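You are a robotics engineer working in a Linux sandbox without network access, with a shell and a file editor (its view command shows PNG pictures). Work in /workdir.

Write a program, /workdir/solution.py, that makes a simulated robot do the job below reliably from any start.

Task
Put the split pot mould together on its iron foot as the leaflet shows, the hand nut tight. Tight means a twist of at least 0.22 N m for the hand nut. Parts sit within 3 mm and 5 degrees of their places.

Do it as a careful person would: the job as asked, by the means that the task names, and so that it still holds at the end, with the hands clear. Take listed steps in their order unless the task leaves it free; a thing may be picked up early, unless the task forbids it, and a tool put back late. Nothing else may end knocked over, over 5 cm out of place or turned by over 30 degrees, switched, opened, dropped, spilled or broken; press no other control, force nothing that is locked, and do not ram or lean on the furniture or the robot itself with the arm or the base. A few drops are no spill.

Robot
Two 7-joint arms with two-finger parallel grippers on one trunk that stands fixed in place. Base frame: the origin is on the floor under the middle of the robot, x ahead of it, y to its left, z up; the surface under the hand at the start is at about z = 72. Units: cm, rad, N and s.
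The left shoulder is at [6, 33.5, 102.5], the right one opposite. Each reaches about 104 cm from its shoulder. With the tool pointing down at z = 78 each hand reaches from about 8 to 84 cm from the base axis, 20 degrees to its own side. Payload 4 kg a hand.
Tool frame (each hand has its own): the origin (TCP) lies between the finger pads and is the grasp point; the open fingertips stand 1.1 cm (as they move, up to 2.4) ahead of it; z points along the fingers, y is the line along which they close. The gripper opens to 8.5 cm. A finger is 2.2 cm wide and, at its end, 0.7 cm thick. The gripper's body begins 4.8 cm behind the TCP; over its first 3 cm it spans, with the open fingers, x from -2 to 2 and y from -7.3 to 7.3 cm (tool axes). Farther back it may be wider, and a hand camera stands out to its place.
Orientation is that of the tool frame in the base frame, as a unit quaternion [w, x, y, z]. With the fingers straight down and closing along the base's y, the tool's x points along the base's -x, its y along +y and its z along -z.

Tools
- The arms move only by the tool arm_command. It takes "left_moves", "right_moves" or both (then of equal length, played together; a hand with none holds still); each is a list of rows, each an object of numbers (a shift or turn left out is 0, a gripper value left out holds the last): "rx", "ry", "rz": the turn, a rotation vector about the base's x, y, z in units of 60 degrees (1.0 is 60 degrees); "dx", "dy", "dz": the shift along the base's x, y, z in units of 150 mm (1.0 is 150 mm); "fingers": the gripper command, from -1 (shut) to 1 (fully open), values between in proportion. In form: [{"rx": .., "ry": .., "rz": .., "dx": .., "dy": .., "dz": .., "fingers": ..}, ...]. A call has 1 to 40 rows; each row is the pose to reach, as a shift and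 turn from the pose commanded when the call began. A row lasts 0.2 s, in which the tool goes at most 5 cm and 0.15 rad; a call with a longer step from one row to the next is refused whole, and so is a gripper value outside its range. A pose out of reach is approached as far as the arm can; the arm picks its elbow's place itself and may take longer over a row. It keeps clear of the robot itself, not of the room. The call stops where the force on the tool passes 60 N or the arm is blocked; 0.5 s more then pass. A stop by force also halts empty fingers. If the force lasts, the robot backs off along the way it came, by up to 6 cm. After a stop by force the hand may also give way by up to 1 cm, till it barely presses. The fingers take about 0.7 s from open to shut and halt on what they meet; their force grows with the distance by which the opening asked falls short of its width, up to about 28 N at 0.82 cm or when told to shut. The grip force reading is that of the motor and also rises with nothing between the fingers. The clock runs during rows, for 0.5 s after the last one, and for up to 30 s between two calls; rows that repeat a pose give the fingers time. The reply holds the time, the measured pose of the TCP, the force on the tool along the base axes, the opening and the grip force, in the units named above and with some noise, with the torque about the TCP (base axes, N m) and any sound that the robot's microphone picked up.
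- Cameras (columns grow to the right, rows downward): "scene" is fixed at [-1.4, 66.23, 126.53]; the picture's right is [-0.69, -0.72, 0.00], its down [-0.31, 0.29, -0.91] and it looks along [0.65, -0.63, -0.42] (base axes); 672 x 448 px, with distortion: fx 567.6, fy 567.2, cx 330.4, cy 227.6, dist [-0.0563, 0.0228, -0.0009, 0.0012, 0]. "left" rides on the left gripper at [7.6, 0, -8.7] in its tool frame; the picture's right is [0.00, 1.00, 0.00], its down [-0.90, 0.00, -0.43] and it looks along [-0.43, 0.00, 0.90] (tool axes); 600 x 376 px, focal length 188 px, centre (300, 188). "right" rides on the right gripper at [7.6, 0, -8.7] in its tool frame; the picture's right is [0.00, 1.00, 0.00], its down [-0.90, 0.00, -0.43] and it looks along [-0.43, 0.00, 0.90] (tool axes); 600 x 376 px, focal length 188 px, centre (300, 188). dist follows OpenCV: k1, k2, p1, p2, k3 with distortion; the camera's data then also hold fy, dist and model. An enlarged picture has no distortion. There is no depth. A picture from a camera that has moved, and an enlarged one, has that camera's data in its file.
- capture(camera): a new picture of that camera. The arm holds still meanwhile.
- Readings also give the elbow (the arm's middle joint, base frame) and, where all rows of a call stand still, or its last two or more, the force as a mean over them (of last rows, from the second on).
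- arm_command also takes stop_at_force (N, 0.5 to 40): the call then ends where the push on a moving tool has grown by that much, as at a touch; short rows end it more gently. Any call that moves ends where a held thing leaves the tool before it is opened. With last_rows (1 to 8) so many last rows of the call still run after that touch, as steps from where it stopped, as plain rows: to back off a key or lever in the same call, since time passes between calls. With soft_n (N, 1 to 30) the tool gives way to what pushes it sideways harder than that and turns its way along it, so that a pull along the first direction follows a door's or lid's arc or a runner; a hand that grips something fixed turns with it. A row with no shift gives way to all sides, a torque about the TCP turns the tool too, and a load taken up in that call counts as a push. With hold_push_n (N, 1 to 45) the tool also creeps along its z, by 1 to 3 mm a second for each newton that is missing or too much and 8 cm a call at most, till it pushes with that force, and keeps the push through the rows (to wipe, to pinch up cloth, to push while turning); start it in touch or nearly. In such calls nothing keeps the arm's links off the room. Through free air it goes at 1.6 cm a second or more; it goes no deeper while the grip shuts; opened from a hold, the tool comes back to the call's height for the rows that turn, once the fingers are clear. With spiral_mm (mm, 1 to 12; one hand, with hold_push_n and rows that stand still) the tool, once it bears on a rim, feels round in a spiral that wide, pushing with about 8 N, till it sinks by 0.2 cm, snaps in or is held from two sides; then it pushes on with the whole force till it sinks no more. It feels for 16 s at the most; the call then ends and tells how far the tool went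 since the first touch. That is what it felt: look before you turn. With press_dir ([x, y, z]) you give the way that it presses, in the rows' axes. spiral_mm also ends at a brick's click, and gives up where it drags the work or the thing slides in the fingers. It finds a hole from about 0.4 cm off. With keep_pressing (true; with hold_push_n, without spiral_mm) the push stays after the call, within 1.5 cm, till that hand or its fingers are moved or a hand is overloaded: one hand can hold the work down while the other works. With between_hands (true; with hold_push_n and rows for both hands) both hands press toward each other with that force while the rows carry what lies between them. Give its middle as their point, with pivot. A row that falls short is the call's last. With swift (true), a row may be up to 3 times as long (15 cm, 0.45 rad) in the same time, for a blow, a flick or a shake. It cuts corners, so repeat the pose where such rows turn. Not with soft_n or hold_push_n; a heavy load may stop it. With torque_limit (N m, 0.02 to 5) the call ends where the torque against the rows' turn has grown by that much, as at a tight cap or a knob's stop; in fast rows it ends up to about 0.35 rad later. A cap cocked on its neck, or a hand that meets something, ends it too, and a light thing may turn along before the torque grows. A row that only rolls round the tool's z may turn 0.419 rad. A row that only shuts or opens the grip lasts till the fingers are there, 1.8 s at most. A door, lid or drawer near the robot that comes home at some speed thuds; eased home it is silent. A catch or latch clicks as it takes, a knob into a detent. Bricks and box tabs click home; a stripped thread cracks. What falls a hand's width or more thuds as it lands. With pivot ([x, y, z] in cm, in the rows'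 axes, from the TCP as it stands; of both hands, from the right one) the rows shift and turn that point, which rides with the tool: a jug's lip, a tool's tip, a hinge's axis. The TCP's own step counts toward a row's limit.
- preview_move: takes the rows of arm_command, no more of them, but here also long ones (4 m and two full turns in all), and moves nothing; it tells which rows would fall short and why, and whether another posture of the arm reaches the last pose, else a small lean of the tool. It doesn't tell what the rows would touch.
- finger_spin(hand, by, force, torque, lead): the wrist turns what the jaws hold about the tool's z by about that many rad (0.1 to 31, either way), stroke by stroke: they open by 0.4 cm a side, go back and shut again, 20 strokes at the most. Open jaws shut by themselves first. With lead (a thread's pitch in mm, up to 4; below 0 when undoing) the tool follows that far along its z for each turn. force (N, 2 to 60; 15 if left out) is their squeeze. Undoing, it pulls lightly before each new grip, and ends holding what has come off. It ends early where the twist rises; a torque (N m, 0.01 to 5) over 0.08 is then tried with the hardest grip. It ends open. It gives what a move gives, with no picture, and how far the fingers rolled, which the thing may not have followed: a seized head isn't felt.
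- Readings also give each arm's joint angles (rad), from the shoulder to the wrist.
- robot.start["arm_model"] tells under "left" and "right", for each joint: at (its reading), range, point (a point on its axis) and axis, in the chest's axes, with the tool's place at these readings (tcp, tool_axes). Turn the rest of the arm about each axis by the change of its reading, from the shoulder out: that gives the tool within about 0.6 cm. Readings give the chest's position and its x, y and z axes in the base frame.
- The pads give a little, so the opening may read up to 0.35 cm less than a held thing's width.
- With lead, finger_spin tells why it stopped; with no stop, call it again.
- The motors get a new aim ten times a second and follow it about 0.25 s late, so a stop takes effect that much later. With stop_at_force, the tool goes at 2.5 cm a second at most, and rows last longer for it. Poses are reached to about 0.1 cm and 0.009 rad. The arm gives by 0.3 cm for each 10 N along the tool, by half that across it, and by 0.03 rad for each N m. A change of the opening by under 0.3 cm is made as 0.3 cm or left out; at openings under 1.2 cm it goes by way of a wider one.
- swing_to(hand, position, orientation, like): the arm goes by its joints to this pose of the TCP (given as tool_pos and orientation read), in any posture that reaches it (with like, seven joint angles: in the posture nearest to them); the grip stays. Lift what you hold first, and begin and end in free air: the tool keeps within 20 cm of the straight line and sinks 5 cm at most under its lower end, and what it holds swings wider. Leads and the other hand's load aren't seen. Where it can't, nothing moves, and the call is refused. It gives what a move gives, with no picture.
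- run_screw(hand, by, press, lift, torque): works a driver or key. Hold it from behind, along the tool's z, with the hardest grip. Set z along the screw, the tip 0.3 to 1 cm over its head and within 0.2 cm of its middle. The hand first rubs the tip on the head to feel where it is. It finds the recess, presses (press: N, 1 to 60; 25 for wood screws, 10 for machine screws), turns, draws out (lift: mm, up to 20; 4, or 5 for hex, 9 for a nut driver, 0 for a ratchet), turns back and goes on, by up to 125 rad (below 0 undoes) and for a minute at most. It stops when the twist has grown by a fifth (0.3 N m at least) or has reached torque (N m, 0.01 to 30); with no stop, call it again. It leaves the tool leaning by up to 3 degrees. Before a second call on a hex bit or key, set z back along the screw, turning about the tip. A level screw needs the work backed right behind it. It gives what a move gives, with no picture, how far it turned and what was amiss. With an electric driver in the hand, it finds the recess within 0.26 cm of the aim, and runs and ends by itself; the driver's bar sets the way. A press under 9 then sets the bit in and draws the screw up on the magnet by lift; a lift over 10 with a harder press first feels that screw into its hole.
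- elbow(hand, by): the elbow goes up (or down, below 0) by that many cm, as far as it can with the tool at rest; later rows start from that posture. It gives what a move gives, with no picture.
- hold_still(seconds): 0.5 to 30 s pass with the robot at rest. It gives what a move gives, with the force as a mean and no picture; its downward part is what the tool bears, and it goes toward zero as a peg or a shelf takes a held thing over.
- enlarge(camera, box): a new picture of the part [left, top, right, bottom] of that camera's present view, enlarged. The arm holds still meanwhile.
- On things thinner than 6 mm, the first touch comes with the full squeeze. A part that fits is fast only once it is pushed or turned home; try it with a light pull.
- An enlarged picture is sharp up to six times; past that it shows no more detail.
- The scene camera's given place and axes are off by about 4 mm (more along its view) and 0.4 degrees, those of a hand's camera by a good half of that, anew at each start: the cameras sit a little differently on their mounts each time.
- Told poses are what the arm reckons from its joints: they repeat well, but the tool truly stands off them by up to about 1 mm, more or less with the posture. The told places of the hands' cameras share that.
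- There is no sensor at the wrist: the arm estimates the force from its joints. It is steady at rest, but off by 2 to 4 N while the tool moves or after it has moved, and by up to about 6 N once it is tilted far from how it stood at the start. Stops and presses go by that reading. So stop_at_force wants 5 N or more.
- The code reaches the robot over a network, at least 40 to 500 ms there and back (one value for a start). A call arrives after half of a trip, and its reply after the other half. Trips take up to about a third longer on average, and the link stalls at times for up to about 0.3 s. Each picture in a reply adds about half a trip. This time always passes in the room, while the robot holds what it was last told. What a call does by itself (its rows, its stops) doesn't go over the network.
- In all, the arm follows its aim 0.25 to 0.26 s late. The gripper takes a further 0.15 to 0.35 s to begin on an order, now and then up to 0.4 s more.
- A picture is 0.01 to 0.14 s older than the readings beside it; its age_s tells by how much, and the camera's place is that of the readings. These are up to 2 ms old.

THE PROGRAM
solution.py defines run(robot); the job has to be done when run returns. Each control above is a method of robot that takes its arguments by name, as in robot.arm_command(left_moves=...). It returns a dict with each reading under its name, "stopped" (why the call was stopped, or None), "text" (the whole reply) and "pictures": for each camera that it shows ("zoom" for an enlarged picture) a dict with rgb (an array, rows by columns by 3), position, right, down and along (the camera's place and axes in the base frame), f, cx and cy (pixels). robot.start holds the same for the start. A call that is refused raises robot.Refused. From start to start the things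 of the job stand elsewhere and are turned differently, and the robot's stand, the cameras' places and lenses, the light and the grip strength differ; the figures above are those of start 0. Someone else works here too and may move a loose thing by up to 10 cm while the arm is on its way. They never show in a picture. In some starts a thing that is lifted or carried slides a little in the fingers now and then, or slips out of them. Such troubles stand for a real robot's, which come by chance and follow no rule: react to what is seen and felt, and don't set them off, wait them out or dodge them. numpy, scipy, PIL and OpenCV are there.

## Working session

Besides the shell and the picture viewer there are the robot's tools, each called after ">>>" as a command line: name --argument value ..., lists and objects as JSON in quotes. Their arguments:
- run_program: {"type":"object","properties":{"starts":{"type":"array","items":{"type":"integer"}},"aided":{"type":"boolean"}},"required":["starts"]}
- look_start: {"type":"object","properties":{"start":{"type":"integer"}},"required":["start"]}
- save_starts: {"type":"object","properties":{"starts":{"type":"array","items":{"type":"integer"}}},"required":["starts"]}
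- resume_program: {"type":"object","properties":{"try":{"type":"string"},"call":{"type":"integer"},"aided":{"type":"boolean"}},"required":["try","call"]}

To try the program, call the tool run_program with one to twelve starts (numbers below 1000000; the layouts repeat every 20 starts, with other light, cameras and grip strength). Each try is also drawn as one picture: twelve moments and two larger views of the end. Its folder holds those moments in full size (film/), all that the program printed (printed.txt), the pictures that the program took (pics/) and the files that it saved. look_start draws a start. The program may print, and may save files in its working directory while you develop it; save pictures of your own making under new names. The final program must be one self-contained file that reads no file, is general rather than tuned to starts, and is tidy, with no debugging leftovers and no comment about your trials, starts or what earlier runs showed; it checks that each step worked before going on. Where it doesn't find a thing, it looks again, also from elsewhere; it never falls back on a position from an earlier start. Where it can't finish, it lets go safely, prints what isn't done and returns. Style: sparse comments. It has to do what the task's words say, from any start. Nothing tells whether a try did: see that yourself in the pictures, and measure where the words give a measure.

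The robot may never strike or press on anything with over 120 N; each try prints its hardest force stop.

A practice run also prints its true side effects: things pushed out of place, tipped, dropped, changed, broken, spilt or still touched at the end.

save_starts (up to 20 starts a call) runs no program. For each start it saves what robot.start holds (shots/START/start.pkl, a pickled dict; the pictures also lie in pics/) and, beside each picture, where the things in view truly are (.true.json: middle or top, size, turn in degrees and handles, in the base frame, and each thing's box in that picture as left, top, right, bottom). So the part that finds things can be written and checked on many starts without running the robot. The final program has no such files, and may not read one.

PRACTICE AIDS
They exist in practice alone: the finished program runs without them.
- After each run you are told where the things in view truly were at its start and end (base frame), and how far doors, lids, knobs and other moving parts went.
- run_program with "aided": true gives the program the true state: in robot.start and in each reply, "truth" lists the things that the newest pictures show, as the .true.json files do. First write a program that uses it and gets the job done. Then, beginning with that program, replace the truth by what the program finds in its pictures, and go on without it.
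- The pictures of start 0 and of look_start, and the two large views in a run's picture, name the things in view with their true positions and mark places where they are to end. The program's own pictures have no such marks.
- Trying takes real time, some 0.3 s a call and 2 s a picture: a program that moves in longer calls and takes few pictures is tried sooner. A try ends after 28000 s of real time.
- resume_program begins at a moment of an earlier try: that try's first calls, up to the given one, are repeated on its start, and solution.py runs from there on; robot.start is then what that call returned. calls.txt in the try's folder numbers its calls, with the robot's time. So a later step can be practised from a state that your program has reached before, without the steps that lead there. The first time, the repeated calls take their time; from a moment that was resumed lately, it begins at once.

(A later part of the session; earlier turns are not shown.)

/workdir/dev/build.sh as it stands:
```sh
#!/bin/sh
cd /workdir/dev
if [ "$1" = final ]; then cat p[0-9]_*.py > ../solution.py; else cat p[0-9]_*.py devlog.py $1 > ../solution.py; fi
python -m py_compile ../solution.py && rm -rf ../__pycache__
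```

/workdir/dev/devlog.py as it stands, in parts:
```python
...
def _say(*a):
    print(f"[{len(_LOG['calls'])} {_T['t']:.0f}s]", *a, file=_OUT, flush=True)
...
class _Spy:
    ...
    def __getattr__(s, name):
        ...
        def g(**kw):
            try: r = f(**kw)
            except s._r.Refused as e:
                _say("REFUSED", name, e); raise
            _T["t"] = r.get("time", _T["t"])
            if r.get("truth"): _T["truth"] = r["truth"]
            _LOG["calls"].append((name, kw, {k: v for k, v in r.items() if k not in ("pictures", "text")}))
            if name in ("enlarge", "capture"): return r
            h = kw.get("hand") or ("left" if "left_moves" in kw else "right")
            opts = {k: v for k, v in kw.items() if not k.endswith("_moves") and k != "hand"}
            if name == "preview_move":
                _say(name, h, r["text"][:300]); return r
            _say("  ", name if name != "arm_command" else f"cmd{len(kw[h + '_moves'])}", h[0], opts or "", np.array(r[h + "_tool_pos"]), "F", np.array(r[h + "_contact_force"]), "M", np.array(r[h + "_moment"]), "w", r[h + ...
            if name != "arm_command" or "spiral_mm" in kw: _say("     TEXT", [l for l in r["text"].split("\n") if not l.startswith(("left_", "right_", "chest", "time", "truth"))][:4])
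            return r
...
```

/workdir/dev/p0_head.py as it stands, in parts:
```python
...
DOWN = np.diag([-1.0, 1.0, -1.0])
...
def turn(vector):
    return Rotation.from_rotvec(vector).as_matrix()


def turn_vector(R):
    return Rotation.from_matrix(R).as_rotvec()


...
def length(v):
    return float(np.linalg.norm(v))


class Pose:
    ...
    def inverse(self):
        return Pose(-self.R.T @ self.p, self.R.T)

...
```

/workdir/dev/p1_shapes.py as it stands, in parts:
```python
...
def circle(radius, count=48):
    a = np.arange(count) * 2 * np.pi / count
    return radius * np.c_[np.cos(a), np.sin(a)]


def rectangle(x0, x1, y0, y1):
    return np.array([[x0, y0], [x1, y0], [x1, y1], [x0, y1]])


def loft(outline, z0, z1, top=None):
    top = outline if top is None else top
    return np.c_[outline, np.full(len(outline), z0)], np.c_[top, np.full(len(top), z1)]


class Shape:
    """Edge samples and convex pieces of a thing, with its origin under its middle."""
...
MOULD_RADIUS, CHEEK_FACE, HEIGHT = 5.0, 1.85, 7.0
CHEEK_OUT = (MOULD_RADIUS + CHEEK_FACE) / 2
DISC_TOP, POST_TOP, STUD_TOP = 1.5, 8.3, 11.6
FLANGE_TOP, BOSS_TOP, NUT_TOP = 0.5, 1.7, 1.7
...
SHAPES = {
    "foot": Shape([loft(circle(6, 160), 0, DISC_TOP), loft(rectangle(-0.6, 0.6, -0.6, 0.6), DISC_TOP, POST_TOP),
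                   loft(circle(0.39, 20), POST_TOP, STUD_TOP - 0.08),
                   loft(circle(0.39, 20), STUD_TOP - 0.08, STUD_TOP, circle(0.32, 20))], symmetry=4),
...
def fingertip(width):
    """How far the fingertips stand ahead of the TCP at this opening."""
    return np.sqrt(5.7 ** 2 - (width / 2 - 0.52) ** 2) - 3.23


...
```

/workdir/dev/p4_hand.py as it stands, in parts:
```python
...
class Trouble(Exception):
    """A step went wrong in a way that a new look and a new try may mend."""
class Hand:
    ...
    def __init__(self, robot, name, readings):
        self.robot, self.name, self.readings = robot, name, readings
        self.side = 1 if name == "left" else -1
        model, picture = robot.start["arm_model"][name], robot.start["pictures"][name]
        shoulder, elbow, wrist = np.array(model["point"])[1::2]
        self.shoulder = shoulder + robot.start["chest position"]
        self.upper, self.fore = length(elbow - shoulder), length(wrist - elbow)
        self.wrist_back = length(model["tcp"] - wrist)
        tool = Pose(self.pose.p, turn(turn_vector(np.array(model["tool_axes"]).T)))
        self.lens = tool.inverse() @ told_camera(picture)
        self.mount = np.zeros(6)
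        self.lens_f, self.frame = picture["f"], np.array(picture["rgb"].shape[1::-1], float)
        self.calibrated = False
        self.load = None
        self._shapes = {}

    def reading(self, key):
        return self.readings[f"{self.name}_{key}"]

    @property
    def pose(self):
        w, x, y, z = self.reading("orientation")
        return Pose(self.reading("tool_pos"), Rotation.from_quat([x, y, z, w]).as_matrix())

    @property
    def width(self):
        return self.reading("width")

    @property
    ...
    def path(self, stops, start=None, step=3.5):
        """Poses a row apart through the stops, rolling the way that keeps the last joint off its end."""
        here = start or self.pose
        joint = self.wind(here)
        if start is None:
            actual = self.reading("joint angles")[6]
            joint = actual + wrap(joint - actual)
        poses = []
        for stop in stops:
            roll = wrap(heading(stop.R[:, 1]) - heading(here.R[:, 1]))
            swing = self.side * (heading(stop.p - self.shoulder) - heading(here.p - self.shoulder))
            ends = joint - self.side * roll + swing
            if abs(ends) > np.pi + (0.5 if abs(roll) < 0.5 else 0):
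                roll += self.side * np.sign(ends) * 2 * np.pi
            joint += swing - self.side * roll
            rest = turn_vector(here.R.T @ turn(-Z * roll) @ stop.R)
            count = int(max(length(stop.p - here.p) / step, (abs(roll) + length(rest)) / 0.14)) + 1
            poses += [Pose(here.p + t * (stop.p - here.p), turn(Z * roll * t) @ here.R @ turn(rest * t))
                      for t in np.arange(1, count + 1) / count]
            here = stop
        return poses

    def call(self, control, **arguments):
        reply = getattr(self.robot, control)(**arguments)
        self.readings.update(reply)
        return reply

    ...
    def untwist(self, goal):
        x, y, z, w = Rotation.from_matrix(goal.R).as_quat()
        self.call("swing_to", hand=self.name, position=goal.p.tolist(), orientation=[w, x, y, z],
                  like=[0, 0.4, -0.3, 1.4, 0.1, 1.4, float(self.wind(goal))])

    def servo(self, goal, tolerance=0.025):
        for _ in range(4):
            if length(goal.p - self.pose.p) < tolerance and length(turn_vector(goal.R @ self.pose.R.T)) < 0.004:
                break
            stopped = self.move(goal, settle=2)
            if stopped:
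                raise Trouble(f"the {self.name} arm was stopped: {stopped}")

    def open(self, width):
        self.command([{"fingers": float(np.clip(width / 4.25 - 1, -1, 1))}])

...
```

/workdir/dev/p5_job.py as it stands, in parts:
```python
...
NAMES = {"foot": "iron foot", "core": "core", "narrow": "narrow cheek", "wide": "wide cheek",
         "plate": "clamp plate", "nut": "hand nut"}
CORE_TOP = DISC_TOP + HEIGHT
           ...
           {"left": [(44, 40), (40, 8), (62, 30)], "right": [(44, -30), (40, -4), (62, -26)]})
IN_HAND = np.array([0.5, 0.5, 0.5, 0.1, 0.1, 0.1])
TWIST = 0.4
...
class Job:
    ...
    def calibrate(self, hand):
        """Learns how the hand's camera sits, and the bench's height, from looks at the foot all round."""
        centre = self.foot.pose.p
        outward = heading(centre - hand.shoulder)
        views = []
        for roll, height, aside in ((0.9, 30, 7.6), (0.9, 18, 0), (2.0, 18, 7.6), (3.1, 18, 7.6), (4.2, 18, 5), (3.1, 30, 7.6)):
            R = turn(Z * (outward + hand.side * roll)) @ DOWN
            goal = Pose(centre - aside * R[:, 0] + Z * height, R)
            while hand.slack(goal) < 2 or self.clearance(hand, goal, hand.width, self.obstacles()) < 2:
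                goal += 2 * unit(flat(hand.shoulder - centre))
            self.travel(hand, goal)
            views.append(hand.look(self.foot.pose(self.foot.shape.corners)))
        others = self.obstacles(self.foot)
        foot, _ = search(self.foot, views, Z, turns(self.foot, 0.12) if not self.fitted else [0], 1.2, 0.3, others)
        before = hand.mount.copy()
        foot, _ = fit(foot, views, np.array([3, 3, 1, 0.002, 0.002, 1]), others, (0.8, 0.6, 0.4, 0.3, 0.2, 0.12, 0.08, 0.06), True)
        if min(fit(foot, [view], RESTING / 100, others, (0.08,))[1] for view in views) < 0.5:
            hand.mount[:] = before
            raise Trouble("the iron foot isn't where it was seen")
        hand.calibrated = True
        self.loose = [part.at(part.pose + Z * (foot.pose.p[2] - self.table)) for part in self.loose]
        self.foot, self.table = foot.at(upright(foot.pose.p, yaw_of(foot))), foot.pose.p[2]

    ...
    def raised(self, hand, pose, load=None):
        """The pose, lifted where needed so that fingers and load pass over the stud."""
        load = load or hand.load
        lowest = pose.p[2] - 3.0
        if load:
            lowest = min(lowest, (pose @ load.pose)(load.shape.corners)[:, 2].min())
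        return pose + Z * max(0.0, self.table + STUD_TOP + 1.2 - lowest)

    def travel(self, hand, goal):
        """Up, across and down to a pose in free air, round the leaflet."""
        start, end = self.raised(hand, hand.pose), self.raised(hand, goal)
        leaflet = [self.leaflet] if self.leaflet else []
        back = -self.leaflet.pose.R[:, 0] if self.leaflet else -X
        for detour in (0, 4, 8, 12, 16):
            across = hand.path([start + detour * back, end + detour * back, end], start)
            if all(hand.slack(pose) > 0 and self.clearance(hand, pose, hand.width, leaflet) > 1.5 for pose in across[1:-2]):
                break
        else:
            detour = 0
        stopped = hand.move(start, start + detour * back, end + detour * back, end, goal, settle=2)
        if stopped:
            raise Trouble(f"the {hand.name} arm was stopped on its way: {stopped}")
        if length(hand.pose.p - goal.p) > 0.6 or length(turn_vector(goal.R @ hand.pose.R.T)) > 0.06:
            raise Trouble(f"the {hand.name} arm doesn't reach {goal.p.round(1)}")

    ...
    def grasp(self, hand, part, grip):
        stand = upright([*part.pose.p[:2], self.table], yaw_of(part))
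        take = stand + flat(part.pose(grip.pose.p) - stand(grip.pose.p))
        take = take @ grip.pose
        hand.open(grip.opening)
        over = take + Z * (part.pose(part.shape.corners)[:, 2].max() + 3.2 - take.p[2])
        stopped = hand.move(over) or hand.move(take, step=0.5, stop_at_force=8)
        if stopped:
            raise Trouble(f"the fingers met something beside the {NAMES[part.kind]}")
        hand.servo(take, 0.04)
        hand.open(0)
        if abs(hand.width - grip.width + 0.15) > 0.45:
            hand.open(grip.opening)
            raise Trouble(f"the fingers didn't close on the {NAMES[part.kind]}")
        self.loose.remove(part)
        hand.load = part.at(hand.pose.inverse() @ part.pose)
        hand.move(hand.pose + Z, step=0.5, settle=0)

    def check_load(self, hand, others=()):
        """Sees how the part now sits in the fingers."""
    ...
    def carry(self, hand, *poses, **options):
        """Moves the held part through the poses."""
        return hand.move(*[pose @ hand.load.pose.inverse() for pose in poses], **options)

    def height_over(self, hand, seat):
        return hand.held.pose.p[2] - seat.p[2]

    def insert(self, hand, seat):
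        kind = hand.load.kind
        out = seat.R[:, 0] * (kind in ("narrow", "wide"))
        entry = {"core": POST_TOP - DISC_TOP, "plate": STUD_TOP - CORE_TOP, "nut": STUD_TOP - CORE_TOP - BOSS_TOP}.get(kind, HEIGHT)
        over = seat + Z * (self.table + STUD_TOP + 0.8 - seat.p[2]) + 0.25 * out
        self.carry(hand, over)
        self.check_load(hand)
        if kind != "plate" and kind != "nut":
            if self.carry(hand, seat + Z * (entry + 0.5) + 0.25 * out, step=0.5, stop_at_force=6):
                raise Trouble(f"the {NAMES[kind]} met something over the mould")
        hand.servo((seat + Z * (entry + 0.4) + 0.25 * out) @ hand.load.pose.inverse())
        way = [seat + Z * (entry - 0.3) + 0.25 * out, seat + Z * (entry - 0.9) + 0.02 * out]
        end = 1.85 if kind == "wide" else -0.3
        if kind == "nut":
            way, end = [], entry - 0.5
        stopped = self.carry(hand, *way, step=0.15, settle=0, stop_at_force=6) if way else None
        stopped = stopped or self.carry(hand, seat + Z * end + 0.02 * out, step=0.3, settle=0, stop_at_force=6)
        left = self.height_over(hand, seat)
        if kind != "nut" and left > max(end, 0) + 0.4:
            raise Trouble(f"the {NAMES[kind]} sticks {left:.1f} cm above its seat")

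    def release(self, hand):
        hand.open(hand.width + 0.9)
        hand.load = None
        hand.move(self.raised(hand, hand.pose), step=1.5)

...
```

```bash
cd /workdir/dev; python - <<'EOF'
s=open('p4_hand.py').read()
s=s.replace('''        self.calibrated = False
''','''        self.aim = self.pose
        self.calibrated = False
''')
s=s.replace("here = start or self.pose\n","here = start or self.aim\n")
a=s.index('    def call(self'); b=s.index('    @property\n    def twisted')
s=s[:a]+'''    def call(self, control, expected=None, **arguments):
        """Makes a call and keeps track of the commanded pose, from which the next rows count."""
        reply = getattr(self.robot, control)(**arguments)
        self.readings.update(reply)
        aim, pose = expected or self.aim, self.pose
        self.aim = Pose(aim.p if length(aim.p - pose.p) < 0.2 and not reply["stopped"] else pose.p,
                        aim.R if length(turn_vector(aim.R @ pose.R.T)) < 0.02 else pose.R)
        return reply

    def command(self, rows, expected=None, **options):
        return self.call("arm_command", expected, **{f"{self.name}_moves": rows}, **options)

    def row(self, pose):
        change = [*(pose.p - self.aim.p) / 15, *turn_vector(pose.R @ self.aim.R.T) / (np.pi / 3)]
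        return dict(zip(("dx", "dy", "dz", "rx", "ry", "rz"), map(float, change)))

    def move(self, *stops, step=3.5, settle=1, **options):
        """Moves through the stops. Returns why the arm was stopped, or None."""
        poses = self.path(stops, step=step)
        while poses:
            rows = []
            for pose in poses[:40 - settle]:
                if length(turn_vector(pose.R @ self.aim.R.T)) > 2.9:
                    break
                rows.append(self.row(pose))
            last, poses = poses[len(rows) - 1], poses[len(rows):]
            stopped = self.command(rows + rows[-1:] * (0 if poses else settle), last, **options)["stopped"]
            if stopped:
                return stopped
            if poses:
                poses = self.path(poses[:1]) + poses[1:]
        return None

'''+s[b:]
a=s.index('    def servo('); b=s.index('    def open(')
s=s[:a]+s[b:]
s=s.replace("orientation=[w, x, y, z],","orientation=[float(v) for v in (w, x, y, z)],")
open('p4_hand.py','w').write(s)

s=open('p1_shapes.py').read()
s=s.replace("DISC_TOP, POST_TOP, STUD_TOP = 1.5, 8.3, 11.6","DISC_TOP, POST_TOP, STUD_TOP, ROUNDING = 1.6, 8.4, 11.6, 0.1")
s=s.replace('''Shape([loft(circle(6, 160), 0, DISC_TOP), loft(rectangle(-0.6, 0.6, -0.6, 0.6), DISC_TOP, POST_TOP),
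                   loft(circle(0.39, 20), POST_TOP, STUD_TOP - 0.08),''','''Shape([loft(circle(6, 160), 0, DISC_TOP - ROUNDING),
                   loft(rectangle(-0.58, 0.58, -0.58, 0.58), DISC_TOP - ROUNDING, POST_TOP - ROUNDING),
                   loft(circle(0.39, 20), POST_TOP - ROUNDING, STUD_TOP - 0.08),''')
open('p1_shapes.py','w').write(s)

s=open('p5_job.py').read()
s=s.replace('''        for roll, height, aside in ((0.9, 30, 7.6), (0.9, 18, 0), (2.0, 18, 7.6), (3.1, 18, 7.6), (4.2, 18, 5), (3.1, 30, 7.6)):
            R = turn(Z * (outward + hand.side * roll)) @ DOWN
            goal = Pose(centre - aside * R[:, 0] + Z * height, R)
''','''        for roll, height, aside, tilt in CALIBRATION_VIEWS:
            R = turn(Z * (outward + hand.side * roll)) @ DOWN
            goal = Pose(centre - aside * R[:, 0] + Z * height, R @ turn(Y * tilt))
''')
s=s.replace('''IN_HAND =''','''# Roll, height, offset and tilt of the hand.
CALIBRATION_VIEWS = ((1.0, 30, 7.6, 0), (1.0, 18, 0, 0), (2.0, 18, 7.6, 0), (3.1, 18, 4, 0.35), (3.1, 18, 1, -0.3), (4.2, 18, 5, 0))
IN_HAND =''')
s=s.replace("np.array([3, 3, 1, 0.002, 0.002, 1])","np.array([3, 3, 0.15, 0.002, 0.002, 1])")
s=s.replace("        hand.servo(take, 0.04)\n","")
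s=s.replace("hand.move(hand.pose + Z, step=0.5, settle=0)","hand.move(hand.aim + Z, step=0.5, settle=0)")
s=s.replace("self.raised(hand, hand.pose)","self.raised(hand, hand.aim)")
a=s.index('    def insert('); b=s.index('    def release(')
s=s[:a]+'''    def insert(self, hand, seat):
        kind = hand.load.kind
        out = seat.R[:, 0] * (kind in ("narrow", "wide"))
        entry = {"core": POST_TOP - DISC_TOP, "plate": STUD_TOP - CORE_TOP, "nut": STUD_TOP - CORE_TOP - BOSS_TOP}.get(kind, HEIGHT)
        self.carry(hand, seat + Z * (self.table + STUD_TOP + 0.8 - seat.p[2]) + 0.25 * out)
        self.check_load(hand)
        # A cheek comes down just outside its place and moves in along the dovetail's taper.
        way = [seat + Z * (entry + 0.4) + 0.25 * out, seat + Z * (entry - 0.3) + 0.25 * out, seat + Z * (entry - 0.9)]
        end = hand.fingers_over(seat, self.table + CORE_TOP) if kind == "wide" else 0.0
        if kind == "nut":
            way, end = way[:1], entry - 0.2
        self.carry(hand, *way, seat + Z * (end - 0.5), step=0.3, settle=0, stop_at_force=7)
        if self.height_over(hand, seat) > end + 0.7:
            hand.command([{}, {}], spiral_mm=4, hold_push_n=10, press_dir=[0, 0, -1])
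        left = self.height_over(hand, seat)
        if left > end + 0.7:
            raise Trouble(f"the {NAMES[kind]} sticks {left:.1f} cm above its seat")

'''.replace("hand.fingers_over(seat, self.table + CORE_TOP)","self.table + CORE_TOP - (seat @ hand.load.pose.inverse())(Z * fingertip(hand.width))[2]")+s[b:]
open('p5_job.py','w').write(s)
s=open('devlog.py').read()
s=s.replace('''            if name == "preview_move":''','''            if h + "_tool_pos" not in r and name != "preview_move":
                _say(name, "NO READINGS", list(r)); return r
            if name == "preview_move":''')
s=s.replace('''"STOP " + str(r["stopped"]) if''','''"STOP " + str(r["stopped"])[:110] if''').replace('''k.startswith(("left", "right", "chest")) and''','''k.startswith(("left", "right", "chest", "stopped")) and''')
open('devlog.py','w').write(s)
EOF
./build.sh
```

```text
(no output)
```

>>> run_program --starts '[9]' --aided true

```text
start 9: the program ran to its end; ended at 75 s after 32 calls; force stops 0; side effects: none; picture: runs/011_start9/film.png
truly, at the start (base frame, cm): iron mould foot middle [49.3, -11.8, 77.8], turned -142.0 degrees; dovetailed core middle [35.6, -6.8, 75.5], turned 9.0 degrees; wide mould cheek middle [48.2, 6.7, 75.5], turned -103.0 degrees; wide mould cheek middle [54.2, 17.6, 75.5], turned 148.0 degrees; narrow mould cheek middle [37.6, -28.5, 75.5], turned 177.0 degrees; narrow mould cheek middle [44.5, -26.5, 75.5], turned -46.0 degrees; clamp plate middle [36.1, 3.9, 72.8], turned -100.0 degrees; hand nut middle [34.2, 17.8, 72.8], turned -161.0 degrees; trigger of the sprayer middle [61.2, -50.1, 89.1], turned to -0.0 degrees (shut 0.0, open 20.0); spray head of the water sprayer middle [60.8, -52.3, 83.1],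 turned -100.0 degrees; small bristle brush middle [62.0, -40.0, 73.7], turned 105.0 degrees; water sprayer middle [60.5, -54.0, 79.8], turned -100.0 degrees; blank plywood tag middle [43.0, 24.0, 72.1], turned -90.0 degrees; sanding block middle [67.0, -24.0, 73.5], turned 80.0 degrees; leaflet middle [74.3, 6.2, 85.3], turned -94.0 degrees
truly, at the end (base frame, cm): iron mould foot middle [49.3, -11.8, 77.8], turned -142.0 degrees; dovetailed core middle [36.8, -14.2, 74.4], turned 9.0 degrees; wide mould cheek middle [48.2, 6.7, 75.5], turned -103.0 degrees; wide mould cheek middle [54.2, 17.6, 75.5], turned 148.0 degrees; narrow mould cheek middle [37.6, -28.5, 75.5], turned 177.0 degrees; narrow mould cheek middle [44.5, -26.5, 75.5], turned -46.0 degrees; clamp plate middle [36.1, 3.9, 72.8], turned -100.0 degrees; hand nut middle [34.2, 17.8, 72.8], turned -161.0 degrees; rubber stamp middle [39.0, 39.0, 75.9], turned 90.0 degrees; ink pad middle [43.0, 52.0, 72.8], turned -90.0 degrees; blank plywood tag middle [43.0, 24.0, 72.1], turned -90.0 degrees; sanding block middle [67.0, -24.0, 73.5], turned 80.0 degrees; leaflet middle [74.3, 6.2, 85.3], turned -94.0 degrees; kitchen scale tare button middle [36.4, 74.5, 73.9], slid to -0.0 (shut 0.0, open 0.2)
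truly, parts that move: trigger of the sprayer turns from 0 (shut) to 20 (open) degrees: -0 at the start, -0 to -0 on the way, -0 at the end; kitchen scale tare button slides from 0 (shut) to 2 (open) mm: -0 at the start, -0 to -0 on the way, -0 at the end
Not done: the right arm was stopped on its way: stopped in row 5 (right hand): the held thing left the tool; the commanded pose is now the measured one
```

```bash
cd /workdir; cut -c1-230 runs/011_start9/dev.txt | tail -32
```

```text
      nut [33.7  17.88 72.  ] yaw 18.5 lean 0.0
[12 29s] > add core
[12 29s] > plan
[12 29s] < plan cpu 0.3 right core [35.14 -6.82 72.  ] yaw 9.6 lean 0.0 grip [0.   0.   6.55] tilt 0 seat [ 48.83 -11.87  73.6 ] -48 wind -0.81 -1.53 slack 14.3 23.0
[12 29s] > calibrate right
[13 41s]    cmd10 r  [ 55.3  -15.78 102.04] F [0.  1.6 0.5] M [-0.63  0.06  0.  ] w 8.52 j7 2.164 
[15 44s]    cmd11 r  [ 48.82 -11.84  90.05] F [0.7 0.6 0. ] M [-0.41  0.06 -0.01] w 8.52 j7 2.007 
[17 48s]    cmd14 r  [ 49.06 -19.52  89.98] F [-0.1  1.1  2.5] M [-0.46  0.05 -0.17] w 8.52 j7 1.302 
[19 53s]    cmd17 r  [ 45.28 -13.76  90.03] F [0.2 0.5 1.3] M [-0.25  0.2  -0.15] w 8.52 j7 0.316 
[21 56s]    cmd11 r  [ 47.9  -12.31  89.99] F [ 1.3 -1.3  1.3] M [-0.07  0.04 -0.23] w 8.52 j7 0.126 
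[23 60s]    cmd17 r  [44.68 -9.04 90.05] F [1.1 0.9 0.2] M [-0.29  0.23 -0.12] w 8.52 j7 -0.899 
[24 60s] fit/calibrate/g v[4, 5, 6, 7, 8, 9] foot [ 49.3  -11.79  71.95] yaw 128.7 lean 0.1 support 0.95 | true [49.3, -11.8] z[72.0, 83.6] yaw -142.0 tilt 0
[24 60s] fit/<genexpr>/calibrate v[4] foot [ 49.3  -11.79  71.95] yaw 128.6 lean 0.1 support 0.98 | true [49.3, -11.8] z[72.0, 83.6] yaw -142.0 tilt 0
[24 60s] fit/<genexpr>/calibrate v[5] foot [ 49.3  -11.79  71.95] yaw 128.8 lean 0.1 support 0.88 | true [49.3, -11.8] z[72.0, 83.6] yaw -142.0 tilt 0
[24 60s] fit/<genexpr>/calibrate v[6] foot [ 49.3  -11.79  71.95] yaw 128.6 lean 0.1 support 0.98 | true [49.3, -11.8] z[72.0, 83.6] yaw -142.0 tilt 0
[24 60s] fit/<genexpr>/calibrate v[7] foot [ 49.3  -11.79  71.95] yaw 128.7 lean 0.1 support 0.98 | true [49.3, -11.8] z[72.0, 83.6] yaw -142.0 tilt 0
[24 60s] fit/<genexpr>/calibrate v[8] foot [ 49.3  -11.79  71.95] yaw 128.6 lean 0.1 support 0.88 | true [49.3, -11.8] z[72.0, 83.6] yaw -142.0 tilt 0
[24 60s] fit/<genexpr>/calibrate v[9] foot [ 49.3  -11.79  71.95] yaw 128.6 lean 0.1 support 0.96 | true [49.3, -11.8] z[72.0, 83.6] yaw -142.0 tilt 0
[24 60s] < calibrate cpu 1.0 mount [0.096, 0.07, 0.49] [-2.6, 0.8, -0.3] table 71.95
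[24 60s] > plan
[24 60s] < plan cpu 0.0 right core [35.14 -6.82 71.95] yaw 9.6 lean 0.0 grip [0.   0.   6.55] tilt 0 seat [ 49.3  -11.79  73.55] -51 wind -0.81 -1.59 slack 14.3 23.4
[25 65s]    cmd12 r  [35.13 -6.87 87.75] F [0.8 1.2 0.7] M [-0.36 -0.07 -0.02] w 8.52 j7 -0.408 
[26 65s] fit/measure/pick v[10] core [35.58 -6.88 71.95] yaw 98.9 lean 0.0 support 0.89 | true [35.6, -6.8] z[72.0, 79.0] yaw 9.0 tilt 0
[26 65s] > grasp right
[27 67s]    cmd1 r  [35.12 -6.87 87.75] F [0.8 1.1 0.8] M [-0.35 -0.07 -0.02] w 6.24 j7 -0.408 
[28 68s]    cmd3 r  [35.55 -6.9  82.14] F [1.2 0.1 1.3] M [-0.38  0.21 -0.04] w 6.24 j7 -0.368 
[29 70s]    cmd9 r {'stop_at_force': 8} [35.52 -6.91 78.46] F [ 0.2  0.4 -0.1] M [-0.25 -0.04 -0.26] w 6.24 j7 -0.344 
[30 73s]    cmd1 r  [35.54 -6.89 78.51] F [ 0.2  0.4 -0.4] M [-0.3  -0.09 -0.27] w 4.8 j7 -0.344 
[31 74s]    cmd3 r  [35.63 -6.86 79.58] F [ 1.2  0.8 -0.9] M [-0.44  0.25 -0.02] w 4.8 j7 -0.351 
[32 75s]    cmd10 r  [35.53 -6.89 91.3 ] F [1.2 0.3 0. ] M [-0.36  0.04 -0.21] w 3.72 j7 -0.438 STOP stopped in row 5 (right hand): the held thing left the tool; the commanded pose is now the measured one
[32 75s] TROUBLE in add the right arm was stopped on its way: stopped in row 5 (right hand): the held thing left the tool; the commanded pose is now the measured one
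[32 75s] cpu 10.641185117
```

View /workdir/runs/011_start9/film.png

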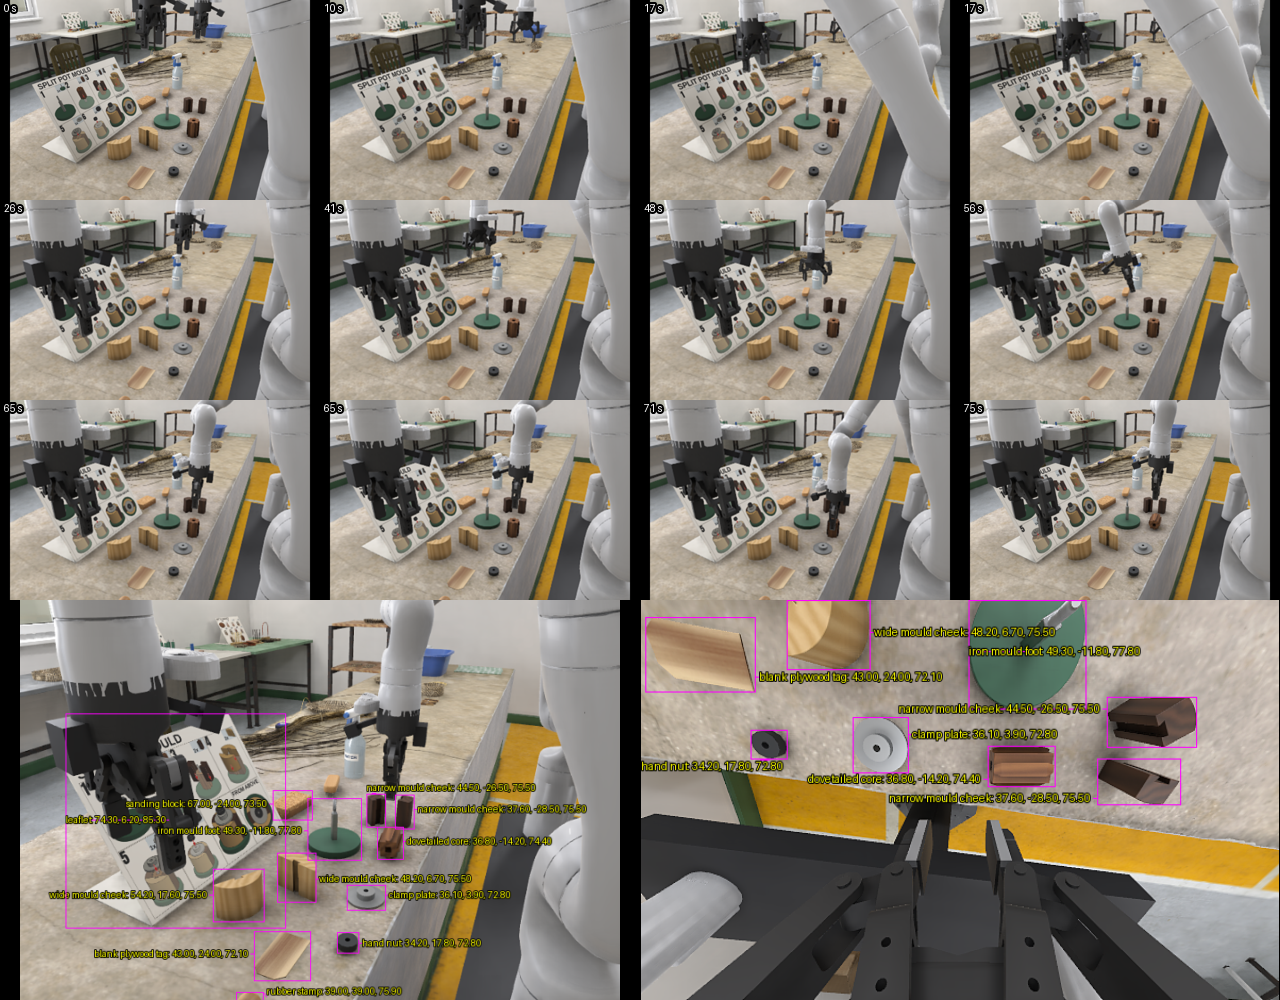

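>>> run_program --starts '[4]' --aided true

```text
start 4: the program ran to its end; ended at 514 s after 163 calls; force stops 0; side effects: none; picture: runs/012_start4/film.png
truly, at the start (base frame, cm): iron mould foot middle [45.5, -2.5, 77.8], turned -12.0 degrees; dovetailed core middle [32.4, -6.7, 75.5], turned 30.0 degrees; wide mould cheek middle [49.0, 15.8, 75.5], turned 112.0 degrees; wide mould cheek middle [35.4, 36.4, 75.5], turned -42.0 degrees; narrow mould cheek middle [33.5, -15.1, 75.5], turned 8.0 degrees; narrow mould cheek middle [34.0, 1.0, 75.5], turned -33.0 degrees; clamp plate middle [35.2, 14.6, 72.8], turned 106.0 degrees; hand nut middle [58.6, 26.4, 72.8], turned -72.0 degrees; trigger of the sprayer middle [61.2, -35.1, 89.1], turned to -0.0 degrees (shut 0.0, open 20.0); spray head of the water sprayer middle [60.8, -37.3, 83.1], turned -100.0 degrees; water sprayer middle [60.5, -39.0, 79.8], turned -100.0 degrees; small bristle brush middle [62.0, -25.0, 73.7], turned 105.0 degrees; blank plywood tag middle [43.0, 39.0, 72.1], turned -90.0 degrees; leaflet middle [75.3, 21.0, 85.3], turned -89.0 degrees
truly, at the end (base frame, cm): iron mould foot middle [45.5, -2.5, 77.8], turned -12.0 degrees; dovetailed core middle [45.5, -2.5, 77.1], turned -12.0 degrees; wide mould cheek middle [46.2, 0.9, 77.1], turned 78.0 degrees; wide mould cheek middle [44.8, -5.8, 77.1], turned -102.0 degrees; narrow mould cheek middle [48.9, -3.2, 77.1], turned -13.0 degrees; narrow mould cheek middle [42.2, -1.7, 77.1], turned 168.0 degrees; clamp plate middle [45.6, -2.5, 81.4], turned 93.0 degrees; hand nut middle [45.5, -2.5, 83.1], turned 51.0 degrees; spray head of the water sprayer middle [60.8, -37.3, 83.1], turned -100.0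 degrees; trigger of the sprayer middle [61.2, -35.1, 89.1], turned to -0.0 degrees (shut 0.0, open 20.0); sanding block middle [67.0, -9.0, 73.5], turned 80.0 degrees; small bristle brush middle [62.0, -25.0, 73.7], turned 105.0 degrees; water sprayer middle [60.5, -39.0, 79.8], turned -100.0 degrees; leaflet middle [75.3, 21.0, 85.3], turned -89.0 degrees; blank plywood tag middle [43.0, 39.0, 72.1], turned -90.0 degrees
truly, parts that move: trigger of the sprayer turns from 0 (shut) to 20 (open) degrees: -0 at the start, -0 to -0 on the way, -0 at the end
```

```bash
cd /workdir; awk '/add wide/{f=1} f' runs/012_start4/dev.txt | grep -v "cmd[0-9]* [lr]  \[" | grep -v genexpr | cut -c1-420
```

```text
[76 158s] > add wide
[76 158s] > plan
[76 158s] < plan cpu 0.2 right wide [48.76 15.86 71.95] yaw 112.5 lean 0.0 grip [-0.03  1.9   7.78] tilt 0 seat [46.28  0.81 73.55] 79 wind -0.72 -1.17 slack 9.3 20.7
[78 161s] fit/measure/pick v[27] wide [49.08 15.78 72.04] yaw 112.0 lean 0.2 support 0.98 | true [49.0, 15.8] z[72.0, 79.0] yaw 112.0 tilt 0
[78 161s] > grasp right
[81 166s]    cmd7 r {'stop_at_force': 8} [47.3  15.05 79.73] F [-0.1 -1.4  2.9] M [ 0.18 -0.09  0.15] w 4.52 j7 -0.525 
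[84 171s] > check_load right
[85 171s] fit/check_load/g v[28] wide [49.07 15.71 84.77] yaw 111.4 lean 0.0 support 0.92 | true [49.0, 15.8] z[84.7, 91.8] yaw 111.0 tilt 0
[85 171s] < check_load cpu 0.1 load [1.932, -0.023, 7.744] axis [-0.002, 0.001, -1.0] x [0.008, -1.0, -0.001]
[85 171s] > sight right
[87 174s] fit/measure/sight v[29] foot [45.64 -2.52 71.99] yaw 78.8 lean 0.3 support 0.90 | true [45.5, -2.5] z[72.0, 83.6] yaw -12.0 tilt 0
[88 174s] fit/measure/sight v[30] core [45.68 -2.51 73.65] yaw -11.0 lean 0.2 support 0.87 | true [45.5, -2.5] z[73.6, 80.6] yaw -11.0 tilt 0
[88 174s] < sight cpu 0.8 seat [46.31, 0.853, 73.548] 78.99
[88 174s] > insert right
[89 176s] > check_load right
[90 176s] fit/check_load/g v[31] wide [46.42  1.02 84.38] yaw 78.8 lean 0.1 support 0.92 | true [46.3, 1.1] z[84.3, 91.4] yaw 79.0 tilt 0
[90 176s] < check_load cpu 0.1 load [1.922, -0.047, 7.735] axis [-0.001, 0.005, -1.0] x [0.007, -1.0, -0.005]
[91 184s]    cmd35 r {'stop_at_force': 7} [44.44  1.22 82.95] F [-0.6  1.   2.3] M [-0.11 -0.04 -0.04] w 3.07 j7 -0.901 STOP stopped in row 35 (right hand): the force on the tool changed by as much as was asked; the commanded pose now 
[91 184s] < insert cpu 0.1 left 1.67
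[91 184s] > release right
[94 187s] fit/measure/add v[32] wide [46.29  0.83 73.65] yaw 78.2 lean 0.2 support 0.97 | true [46.2, 0.9] z[73.6, 80.6] yaw 78.0 tilt 0
[94 187s] > add wide
[94 187s] > plan
[94 187s] < plan cpu 0.1 left wide [35.51 36.55 71.95] yaw -41.6 lean 0.0 grip [-0.03  1.9   7.78] tilt 0 seat [44.98 -5.88 73.55] -101 wind -0.94 -0.82 slack 7.2 15.7
[95 192s] > calibrate left
[107 215s] fit/calibrate/g v[33, 34, 35, 36, 37, 38] foot [45.61 -2.53 71.95] yaw 78.2 lean 0.1 support 0.85 | true [45.5, -2.5] z[72.0, 83.6] yaw -12.0 tilt 0
[107 215s] < calibrate cpu 1.8 mount [-0.086, -0.078, -0.298] [-5.0, -0.8, -0.1] table 71.95
[107 215s] > plan
[107 215s] < plan cpu 0.0 left wide [35.51 36.55 71.95] yaw -41.6 lean 0.0 grip [-0.03  1.9   7.78] tilt 0 seat [44.91 -5.88 73.55] -102 wind -0.94 -0.81 slack 7.2 15.7
[109 221s] fit/measure/pick v[39] wide [35.48 36.5  72.03] yaw -42.1 lean 0.1 support 0.97 | true [35.4, 36.4] z[72.0, 79.0] yaw -42.0 tilt 0
[109 221s] > grasp left
[112 226s]    cmd7 l {'stop_at_force': 8} [36.68 37.91 79.72] F [-1.4  0.9  1.3] M [-0.1  -0.03  0.25] w 4.52 j7 -0.157 
[115 232s] > check_load left
[116 232s] fit/check_load/g v[40] wide [35.42 36.51 84.74] yaw -43.0 lean 0.6 support 0.92 | true [35.3, 36.5] z[84.7, 91.7] yaw -43.0 tilt 0
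[116 232s] < check_load cpu 0.1 load [-1.888, 0.056, 7.734] axis [-0.012, -0.001, -1.0] x [-0.01, 1.0, -0.001]
[116 232s] > sight left
[118 236s] fit/measure/sight v[41] foot [45.62 -2.51 71.99] yaw 78.1 lean 0.3 support 0.83 | true [45.5, -2.5] z[72.0, 83.6] yaw -12.0 tilt 0
[119 236s] fit/measure/sight v[42] core [45.64 -2.51 73.68] yaw -11.8 lean 0.2 support 0.85 | true [45.5, -2.5] z[73.6, 80.6] yaw -12.0 tilt 0
[119 236s] < sight cpu 0.2 seat [44.923, -5.848, 73.553] -101.83
[119 236s] > insert left
[120 238s] > check_load left
[121 238s] fit/check_load/g v[43] wide [44.83 -6.11 84.38] yaw -102.2 lean 0.2 support 0.89 | true [44.8, -6.0] z[84.3, 91.4] yaw -102.0 tilt 0
[121 238s] < check_load cpu 0.1 load [-1.872, 0.038, 7.716] axis [-0.013, 0.001, -1.0] x [-0.012, 1.0, 0.001]
[122 246s]    cmd35 l {'stop_at_force': 7} [46.83 -6.23 82.97] F [-0.7  1.8  0.4] M [-0.28  0.    0.06] w 3.07 j7 -0.424 STOP stopped in row 35 (left hand): the force on the tool changed by as much as was asked; the commanded pose now l
[122 246s] < insert cpu 0.1 left 1.72
[122 246s] > release left
[125 249s] fit/measure/add v[44] wide [44.92 -5.9  73.62] yaw -102.1 lean 0.1 support 0.97 | true [44.8, -5.8] z[73.6, 80.6] yaw -102.0 tilt 0
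[125 249s] > add plate
[125 249s] > plan
[125 249s] < plan cpu 1.1 left plate [35.3  14.79 71.95] yaw 12.4 lean 0.0 grip [0.   0.   3.05] tilt 0 seat [45.62 -2.51 80.55] 0 wind -0.50 -0.46 slack 10.0 18.6
[127 253s] fit/measure/pick v[45] plate [35.33 14.55 72.08] yaw 12.1 lean 0.1 support 0.86 | true [35.2, 14.6] z[72.0, 73.7] yaw 106.0 tilt 0
[127 253s] > grasp left
[130 258s]    cmd5 l {'stop_at_force': 8} [35.35 14.6  75.02] F [0.1 0.7 2.9] M [-0.12  0.26  0.07] w 4.75 j7 -0.063 
[133 264s] > check_load left
[134 264s] fit/check_load/g v[46] plate [35.24 14.57 84.79] yaw 12.2 lean 0.2 support 0.96 | true [35.2, 14.6] z[84.7, 86.4] yaw 106.0 tilt 0
[134 264s] < check_load cpu 0.1 load [-0.061, 0.028, 2.982] axis [-0.003, -0.005, -1.0] x [0.864, -0.503, 0.0]
[134 264s] > sight left
[136 266s] fit/measure/sight v[47] foot [45.62 -2.57 72.02] yaw 77.9 lean 0.1 support 0.81 | true [45.5, -2.5] z[72.0, 83.6] yaw -12.0 tilt 0
[136 266s] < sight cpu 0.2 seat [45.599, -2.571, 80.553] -0.18
[136 266s] > insert left
[137 268s] > check_load left
[138 268s] fit/check_load/g v[48] plate [45.6  -2.46 84.35] yaw -0.4 lean 0.3 support 0.94 | true [45.5, -2.4] z[84.3, 86.0] yaw 93.0 tilt 0
[138 268s] < check_load cpu 0.1 load [-0.063, 0.021, 2.997] axis [-0.003, -0.002, -1.0] x [0.865, -0.501, -0.002]
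[139 272s]    cmd17 l {'stop_at_force': 7} [45.71 -2.56 83.68] F [-2.7  0.6 -1.7] M [-0.04 -0.27  0.05] w 3.4 j7 -0.112 STOP stopped in row 17 (left hand): the force on the tool changed by as much as was asked; the commanded pose now l
[139 272s] < insert cpu 0.1 left 0.13
[139 272s] > release left
[142 275s] fit/measure/add v[49] plate [45.68 -2.57 80.68] yaw -0.5 lean 0.1 support 0.87 | true [45.6, -2.5] z[80.6, 82.3] yaw 93.0 tilt 0
[142 275s] > add nut
[142 275s] > plan
[142 275s] < plan cpu 0.2 left nut [58.45 26.48 71.95] yaw 17.1 lean 0.0 grip [0.   0.   2.71] tilt 0 seat [45.62 -2.57 82.25] -30 wind 0.11 0.33 slack 20.4 18.2
[144 279s] fit/measure/pick v[50] nut [58.69 26.4  72.04] yaw 18.1 lean 0.7 support 0.93 | true [58.6, 26.4] z[72.0, 73.7] yaw -72.0 tilt 0
[144 279s] > grasp left
[147 284s]    cmd6 l {'stop_at_force': 8} [58.67 26.42 74.6 ] F [-2.   1.4  2.7] M [-0.24 -0.03  0.04] w 4.75 j7 0.473 
[150 290s] > check_load left
[151 290s] fit/check_load/g v[51] nut [58.67 26.41 85.13] yaw 18.4 lean 0.9 support 0.86 | true [58.6, 26.4] z[85.1, 86.8] yaw -72.0 tilt 1
[151 290s] < check_load cpu 0.1 load [-0.01, -0.004, 2.621] axis [0.005, 0.016, -1.0] x [0.699, -0.715, -0.008]
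[151 290s] > sight left
[153 293s] fit/measure/sight v[52] foot [45.44 -2.57 72.05] yaw 77.6 lean 1.4 support 0.78 | true [45.5, -2.5] z[72.0, 83.6] yaw -12.0 tilt 0
[153 293s] < sight cpu 1.2 seat [45.708, -2.514, 82.253] -30.35
[153 293s] > insert left
[154 296s] > check_load left
[155 296s] fit/check_load/g v[53] nut [45.64 -2.51 84.29] yaw -30.7 lean 0.2 support 0.84 | true [45.6, -2.5] z[84.2, 86.0] yaw -121.0 tilt 0
[155 296s] < check_load cpu 0.1 load [-0.005, 0.003, 2.615] axis [0.005, 0.015, -1.0] x [0.699, -0.715, -0.007]
[156 298s]    cmd6 l {'stop_at_force': 7} [45.74 -2.57 86.31] F [ 0.2 -0.2  0.8] M [-0.21  0.1  -0.08] w 3.4 j7 0.567 STOP stopped in row 6 (left hand): the force on the tool changed by as much as was asked; the commanded pose now li
[156 298s] < insert cpu 0.1 left 1.44
[156 298s] > tighten left
[157 363s]    finger_spin l {'by': 31, 'force': 15, 'torque': 0.4, 'lead': 1.25} [45.54 -2.53 85.84] F [-0.4  2.5  0.5] M [-0.42 -0.08  0.1 ] w 5.08 j7 2.838  fingers rolled=15.359 strokes=6
[157 363s]      TEXT ['fingers rolled: 15.359', 'strokes: 6']
[158 423s]    finger_spin l {'by': 31, 'force': 15, 'torque': 0.4, 'lead': 1.25} [45.57 -2.61 85.64] F [ 0.  -1.  -0.8] M [0.03 0.16 0.06] w 5.08 j7 2.813  fingers rolled=12.566 strokes=5
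[158 423s]      TEXT ['fingers rolled: 12.566', 'strokes: 5']
[159 485s]    finger_spin l {'by': 31, 'force': 15, 'torque': 0.4, 'lead': 1.25} [45.56 -2.6  85.49] F [-2.  -0.1  0.1] M [ 0.   -0.2   0.28] w 5.05 j7 2.801  fingers rolled=12.566 strokes=5
[159 485s]      TEXT ['fingers rolled: 12.566', 'strokes: 5']
[160 511s]    finger_spin l {'by': 31, 'force': 15, 'torque': 0.4, 'lead': 1.25} [45.51 -2.5  85.56] F [-1.1  0.   0.2] M [-0.07  0.06  0.1 ] w 5.08 j7 0.206 STOP the twist at the wrist rose to the torque asked for fingers rolled=1.047 strokes=2
[160 511s]      TEXT ['fingers rolled: 1.047', 'strokes: 2', 'stopped: the twist at the wrist rose to the torque asked for']
[160 511s] > release left
[163 514s] fit/measure/add v[54] nut [45.57 -2.51 82.31] yaw -38.8 lean 0.5 support 0.87 | true [45.5, -2.5] z[82.3, 84.0] yaw 51.0 tilt 0
[163 514s] cpu 25.423869033
```

View /workdir/runs/012_start4/film.png

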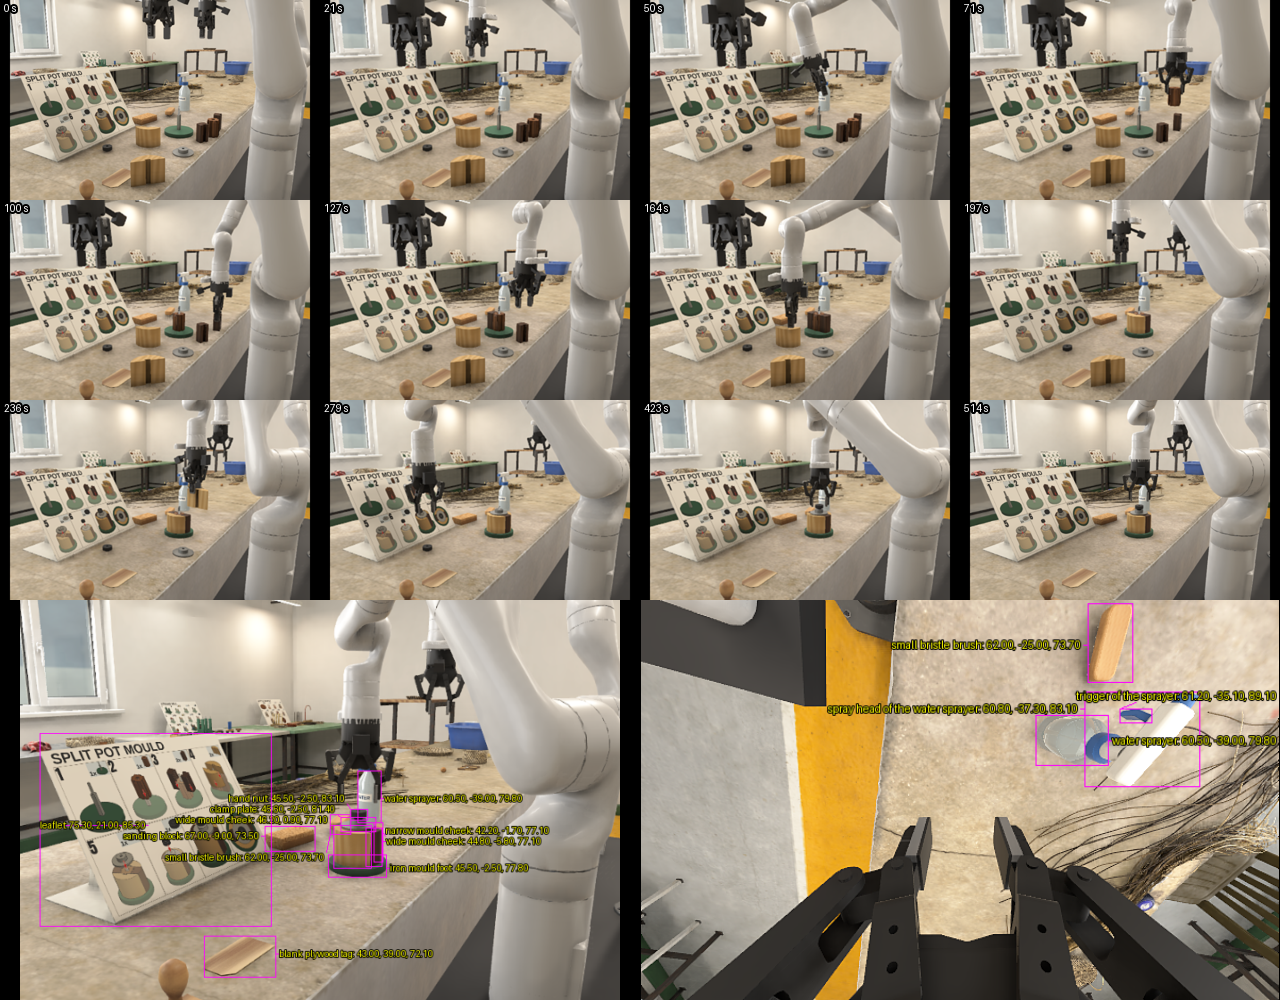

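```bash
cd /workdir; python - <<'EOF'
import pickle
L=pickle.load(open('runs/012_start4/log.pkl','rb'))
print([t for t in L['views'][-1]['truth'] if 'nut' in t['name']])
for i in (155,156,159): print(i+1,{k:v for k,v in L['calls'][i][2].items() if not k.startswith(('right','chest','truth'))})
EOF
cat dev/p0_head.py > solution.py; cat >> solution.py <<'EOF'
np.set_printoptions(suppress=True, linewidth=220, precision=2)
def run(robot):
    out = open('dev.txt', 'w')
    def rep(tag, r, look=True):
        t = ''
        if look:
            T = robot.enlarge(camera='left', box=[220, 100, 380, 200])['truth']
            t = [(u['name'][:9], u['foot_top_z'][0], u['yaw']) for u in T if u['name'][:4] in ('hand', 'iron', 'clam', 'dove')]
        w, x, y, z = r['left_orientation']
        print(tag, np.array(r['left_tool_pos']), 'yaw %.1f' % np.degrees(2 * np.arctan2(-x, y)), 'F', r['left_contact_force'], 'M', r['left_moment'], 'w', r['left_width'], 'j7', r['left_joint angles'][6], r['time'], r['stopped'], r.get('fingers rolled'), r.get('strokes'), t, file=out, flush=True)
        return r
    rep('start', robot.start)
    for i in range(8):
        r = rep('spin', robot.finger_spin(hand='left', by=2 * np.pi * (1 if i < 2 else 2), force=15, torque=0.15, lead=2.0))
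        if r['stopped']: break
    for tq in (0.22, 0.3, 0.4, 0.5, 0.6, 0.8):
        r = rep(f'tq {tq}', robot.finger_spin(hand='left', by=1.5, force=15, torque=tq, lead=2.0))
    rep('shut', robot.arm_command(left_moves=[{'fingers': -1}]))
    for i in range(10):
        rep('turn', robot.arm_command(left_moves=[{'rz': -0.03}] * 3), i % 3 == 0)
EOF
```

```text
[{'name': 'hand nut', 'centre': [45.5, -2.5, 83.1], 'size': [3.4, 3.4, 1.7], 'yaw': 51.0, 'tilt': 0, 'foot_top_z': [82.3, 84.0]}]
156 {'stopped': "stopped in row 6 (left hand): the force on the tool changed by as much as was asked; the commanded pose now lies on the row's line, as far along as the tool got", 'time': 298.1, 'left_tool_pos': [45.74, -2.57, 86.31], 'left_orientation': [0.006, 0.786, -0.618, 0.0], 'left_contact_force': [0.2, -0.2, 0.8], 'left_moment': [-0.21, 0.1, -0.08], 'left_width': 3.4, 'left_finger_force': 30.3, 'left_joint angles': [0.668, 0.705, -0.087, 1.452, 0.054, 0.986, 0.567], 'left_elbow': [27.7, 16.51, 134.59], "left joints allow a turn about the tool's z of": [3.142, -4.363], 'stopped in row 6 (left hand)': "the force on the tool changed by as much as was asked; the commanded pose now lies on the row's line, as far along as the tool got"}
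157 {'stopped': None, 'time': 363.1, 'left_tool_pos': [45.54, -2.53, 85.84], 'left_orientation': [-0.004, 0.469, 0.883, 0.0], 'left_contact_force': [-0.4, 2.5, 0.5], 'left_mean force': [-0.53, 2.38, 0.44], 'left_moment': [-0.42, -0.08, 0.1], 'left_width': 5.08, 'left_finger_force': 0.1, 'left_joint angles': [0.258, 0.909, -0.916, 1.436, 0.744, 1.171, 2.838], 'left_elbow': [38.0, 25.4, 128.69], 'fingers rolled': 15.359, 'strokes': 6}
160 {'stopped': 'the twist at the wrist rose to the torque asked for', 'time': 511.1, 'left_tool_pos': [45.51, -2.5, 85.56], 'left_orientation': [-0.002, 0.859, -0.511, 0.004], 'left_contact_force': [-1.1, 0.0, 0.2], 'left_mean force': [-1.09, 0.04, 0.33], 'left_moment': [-0.07, 0.06, 0.1], 'left_width': 5.08, 'left_finger_force': 0.1, 'left_joint angles': [0.611, 0.716, -0.208, 1.477, 0.173, 0.958, 0.206], 'left_elbow': [28.91, 17.7, 134.29], 'fingers rolled': 1.047, 'strokes': 2}
```

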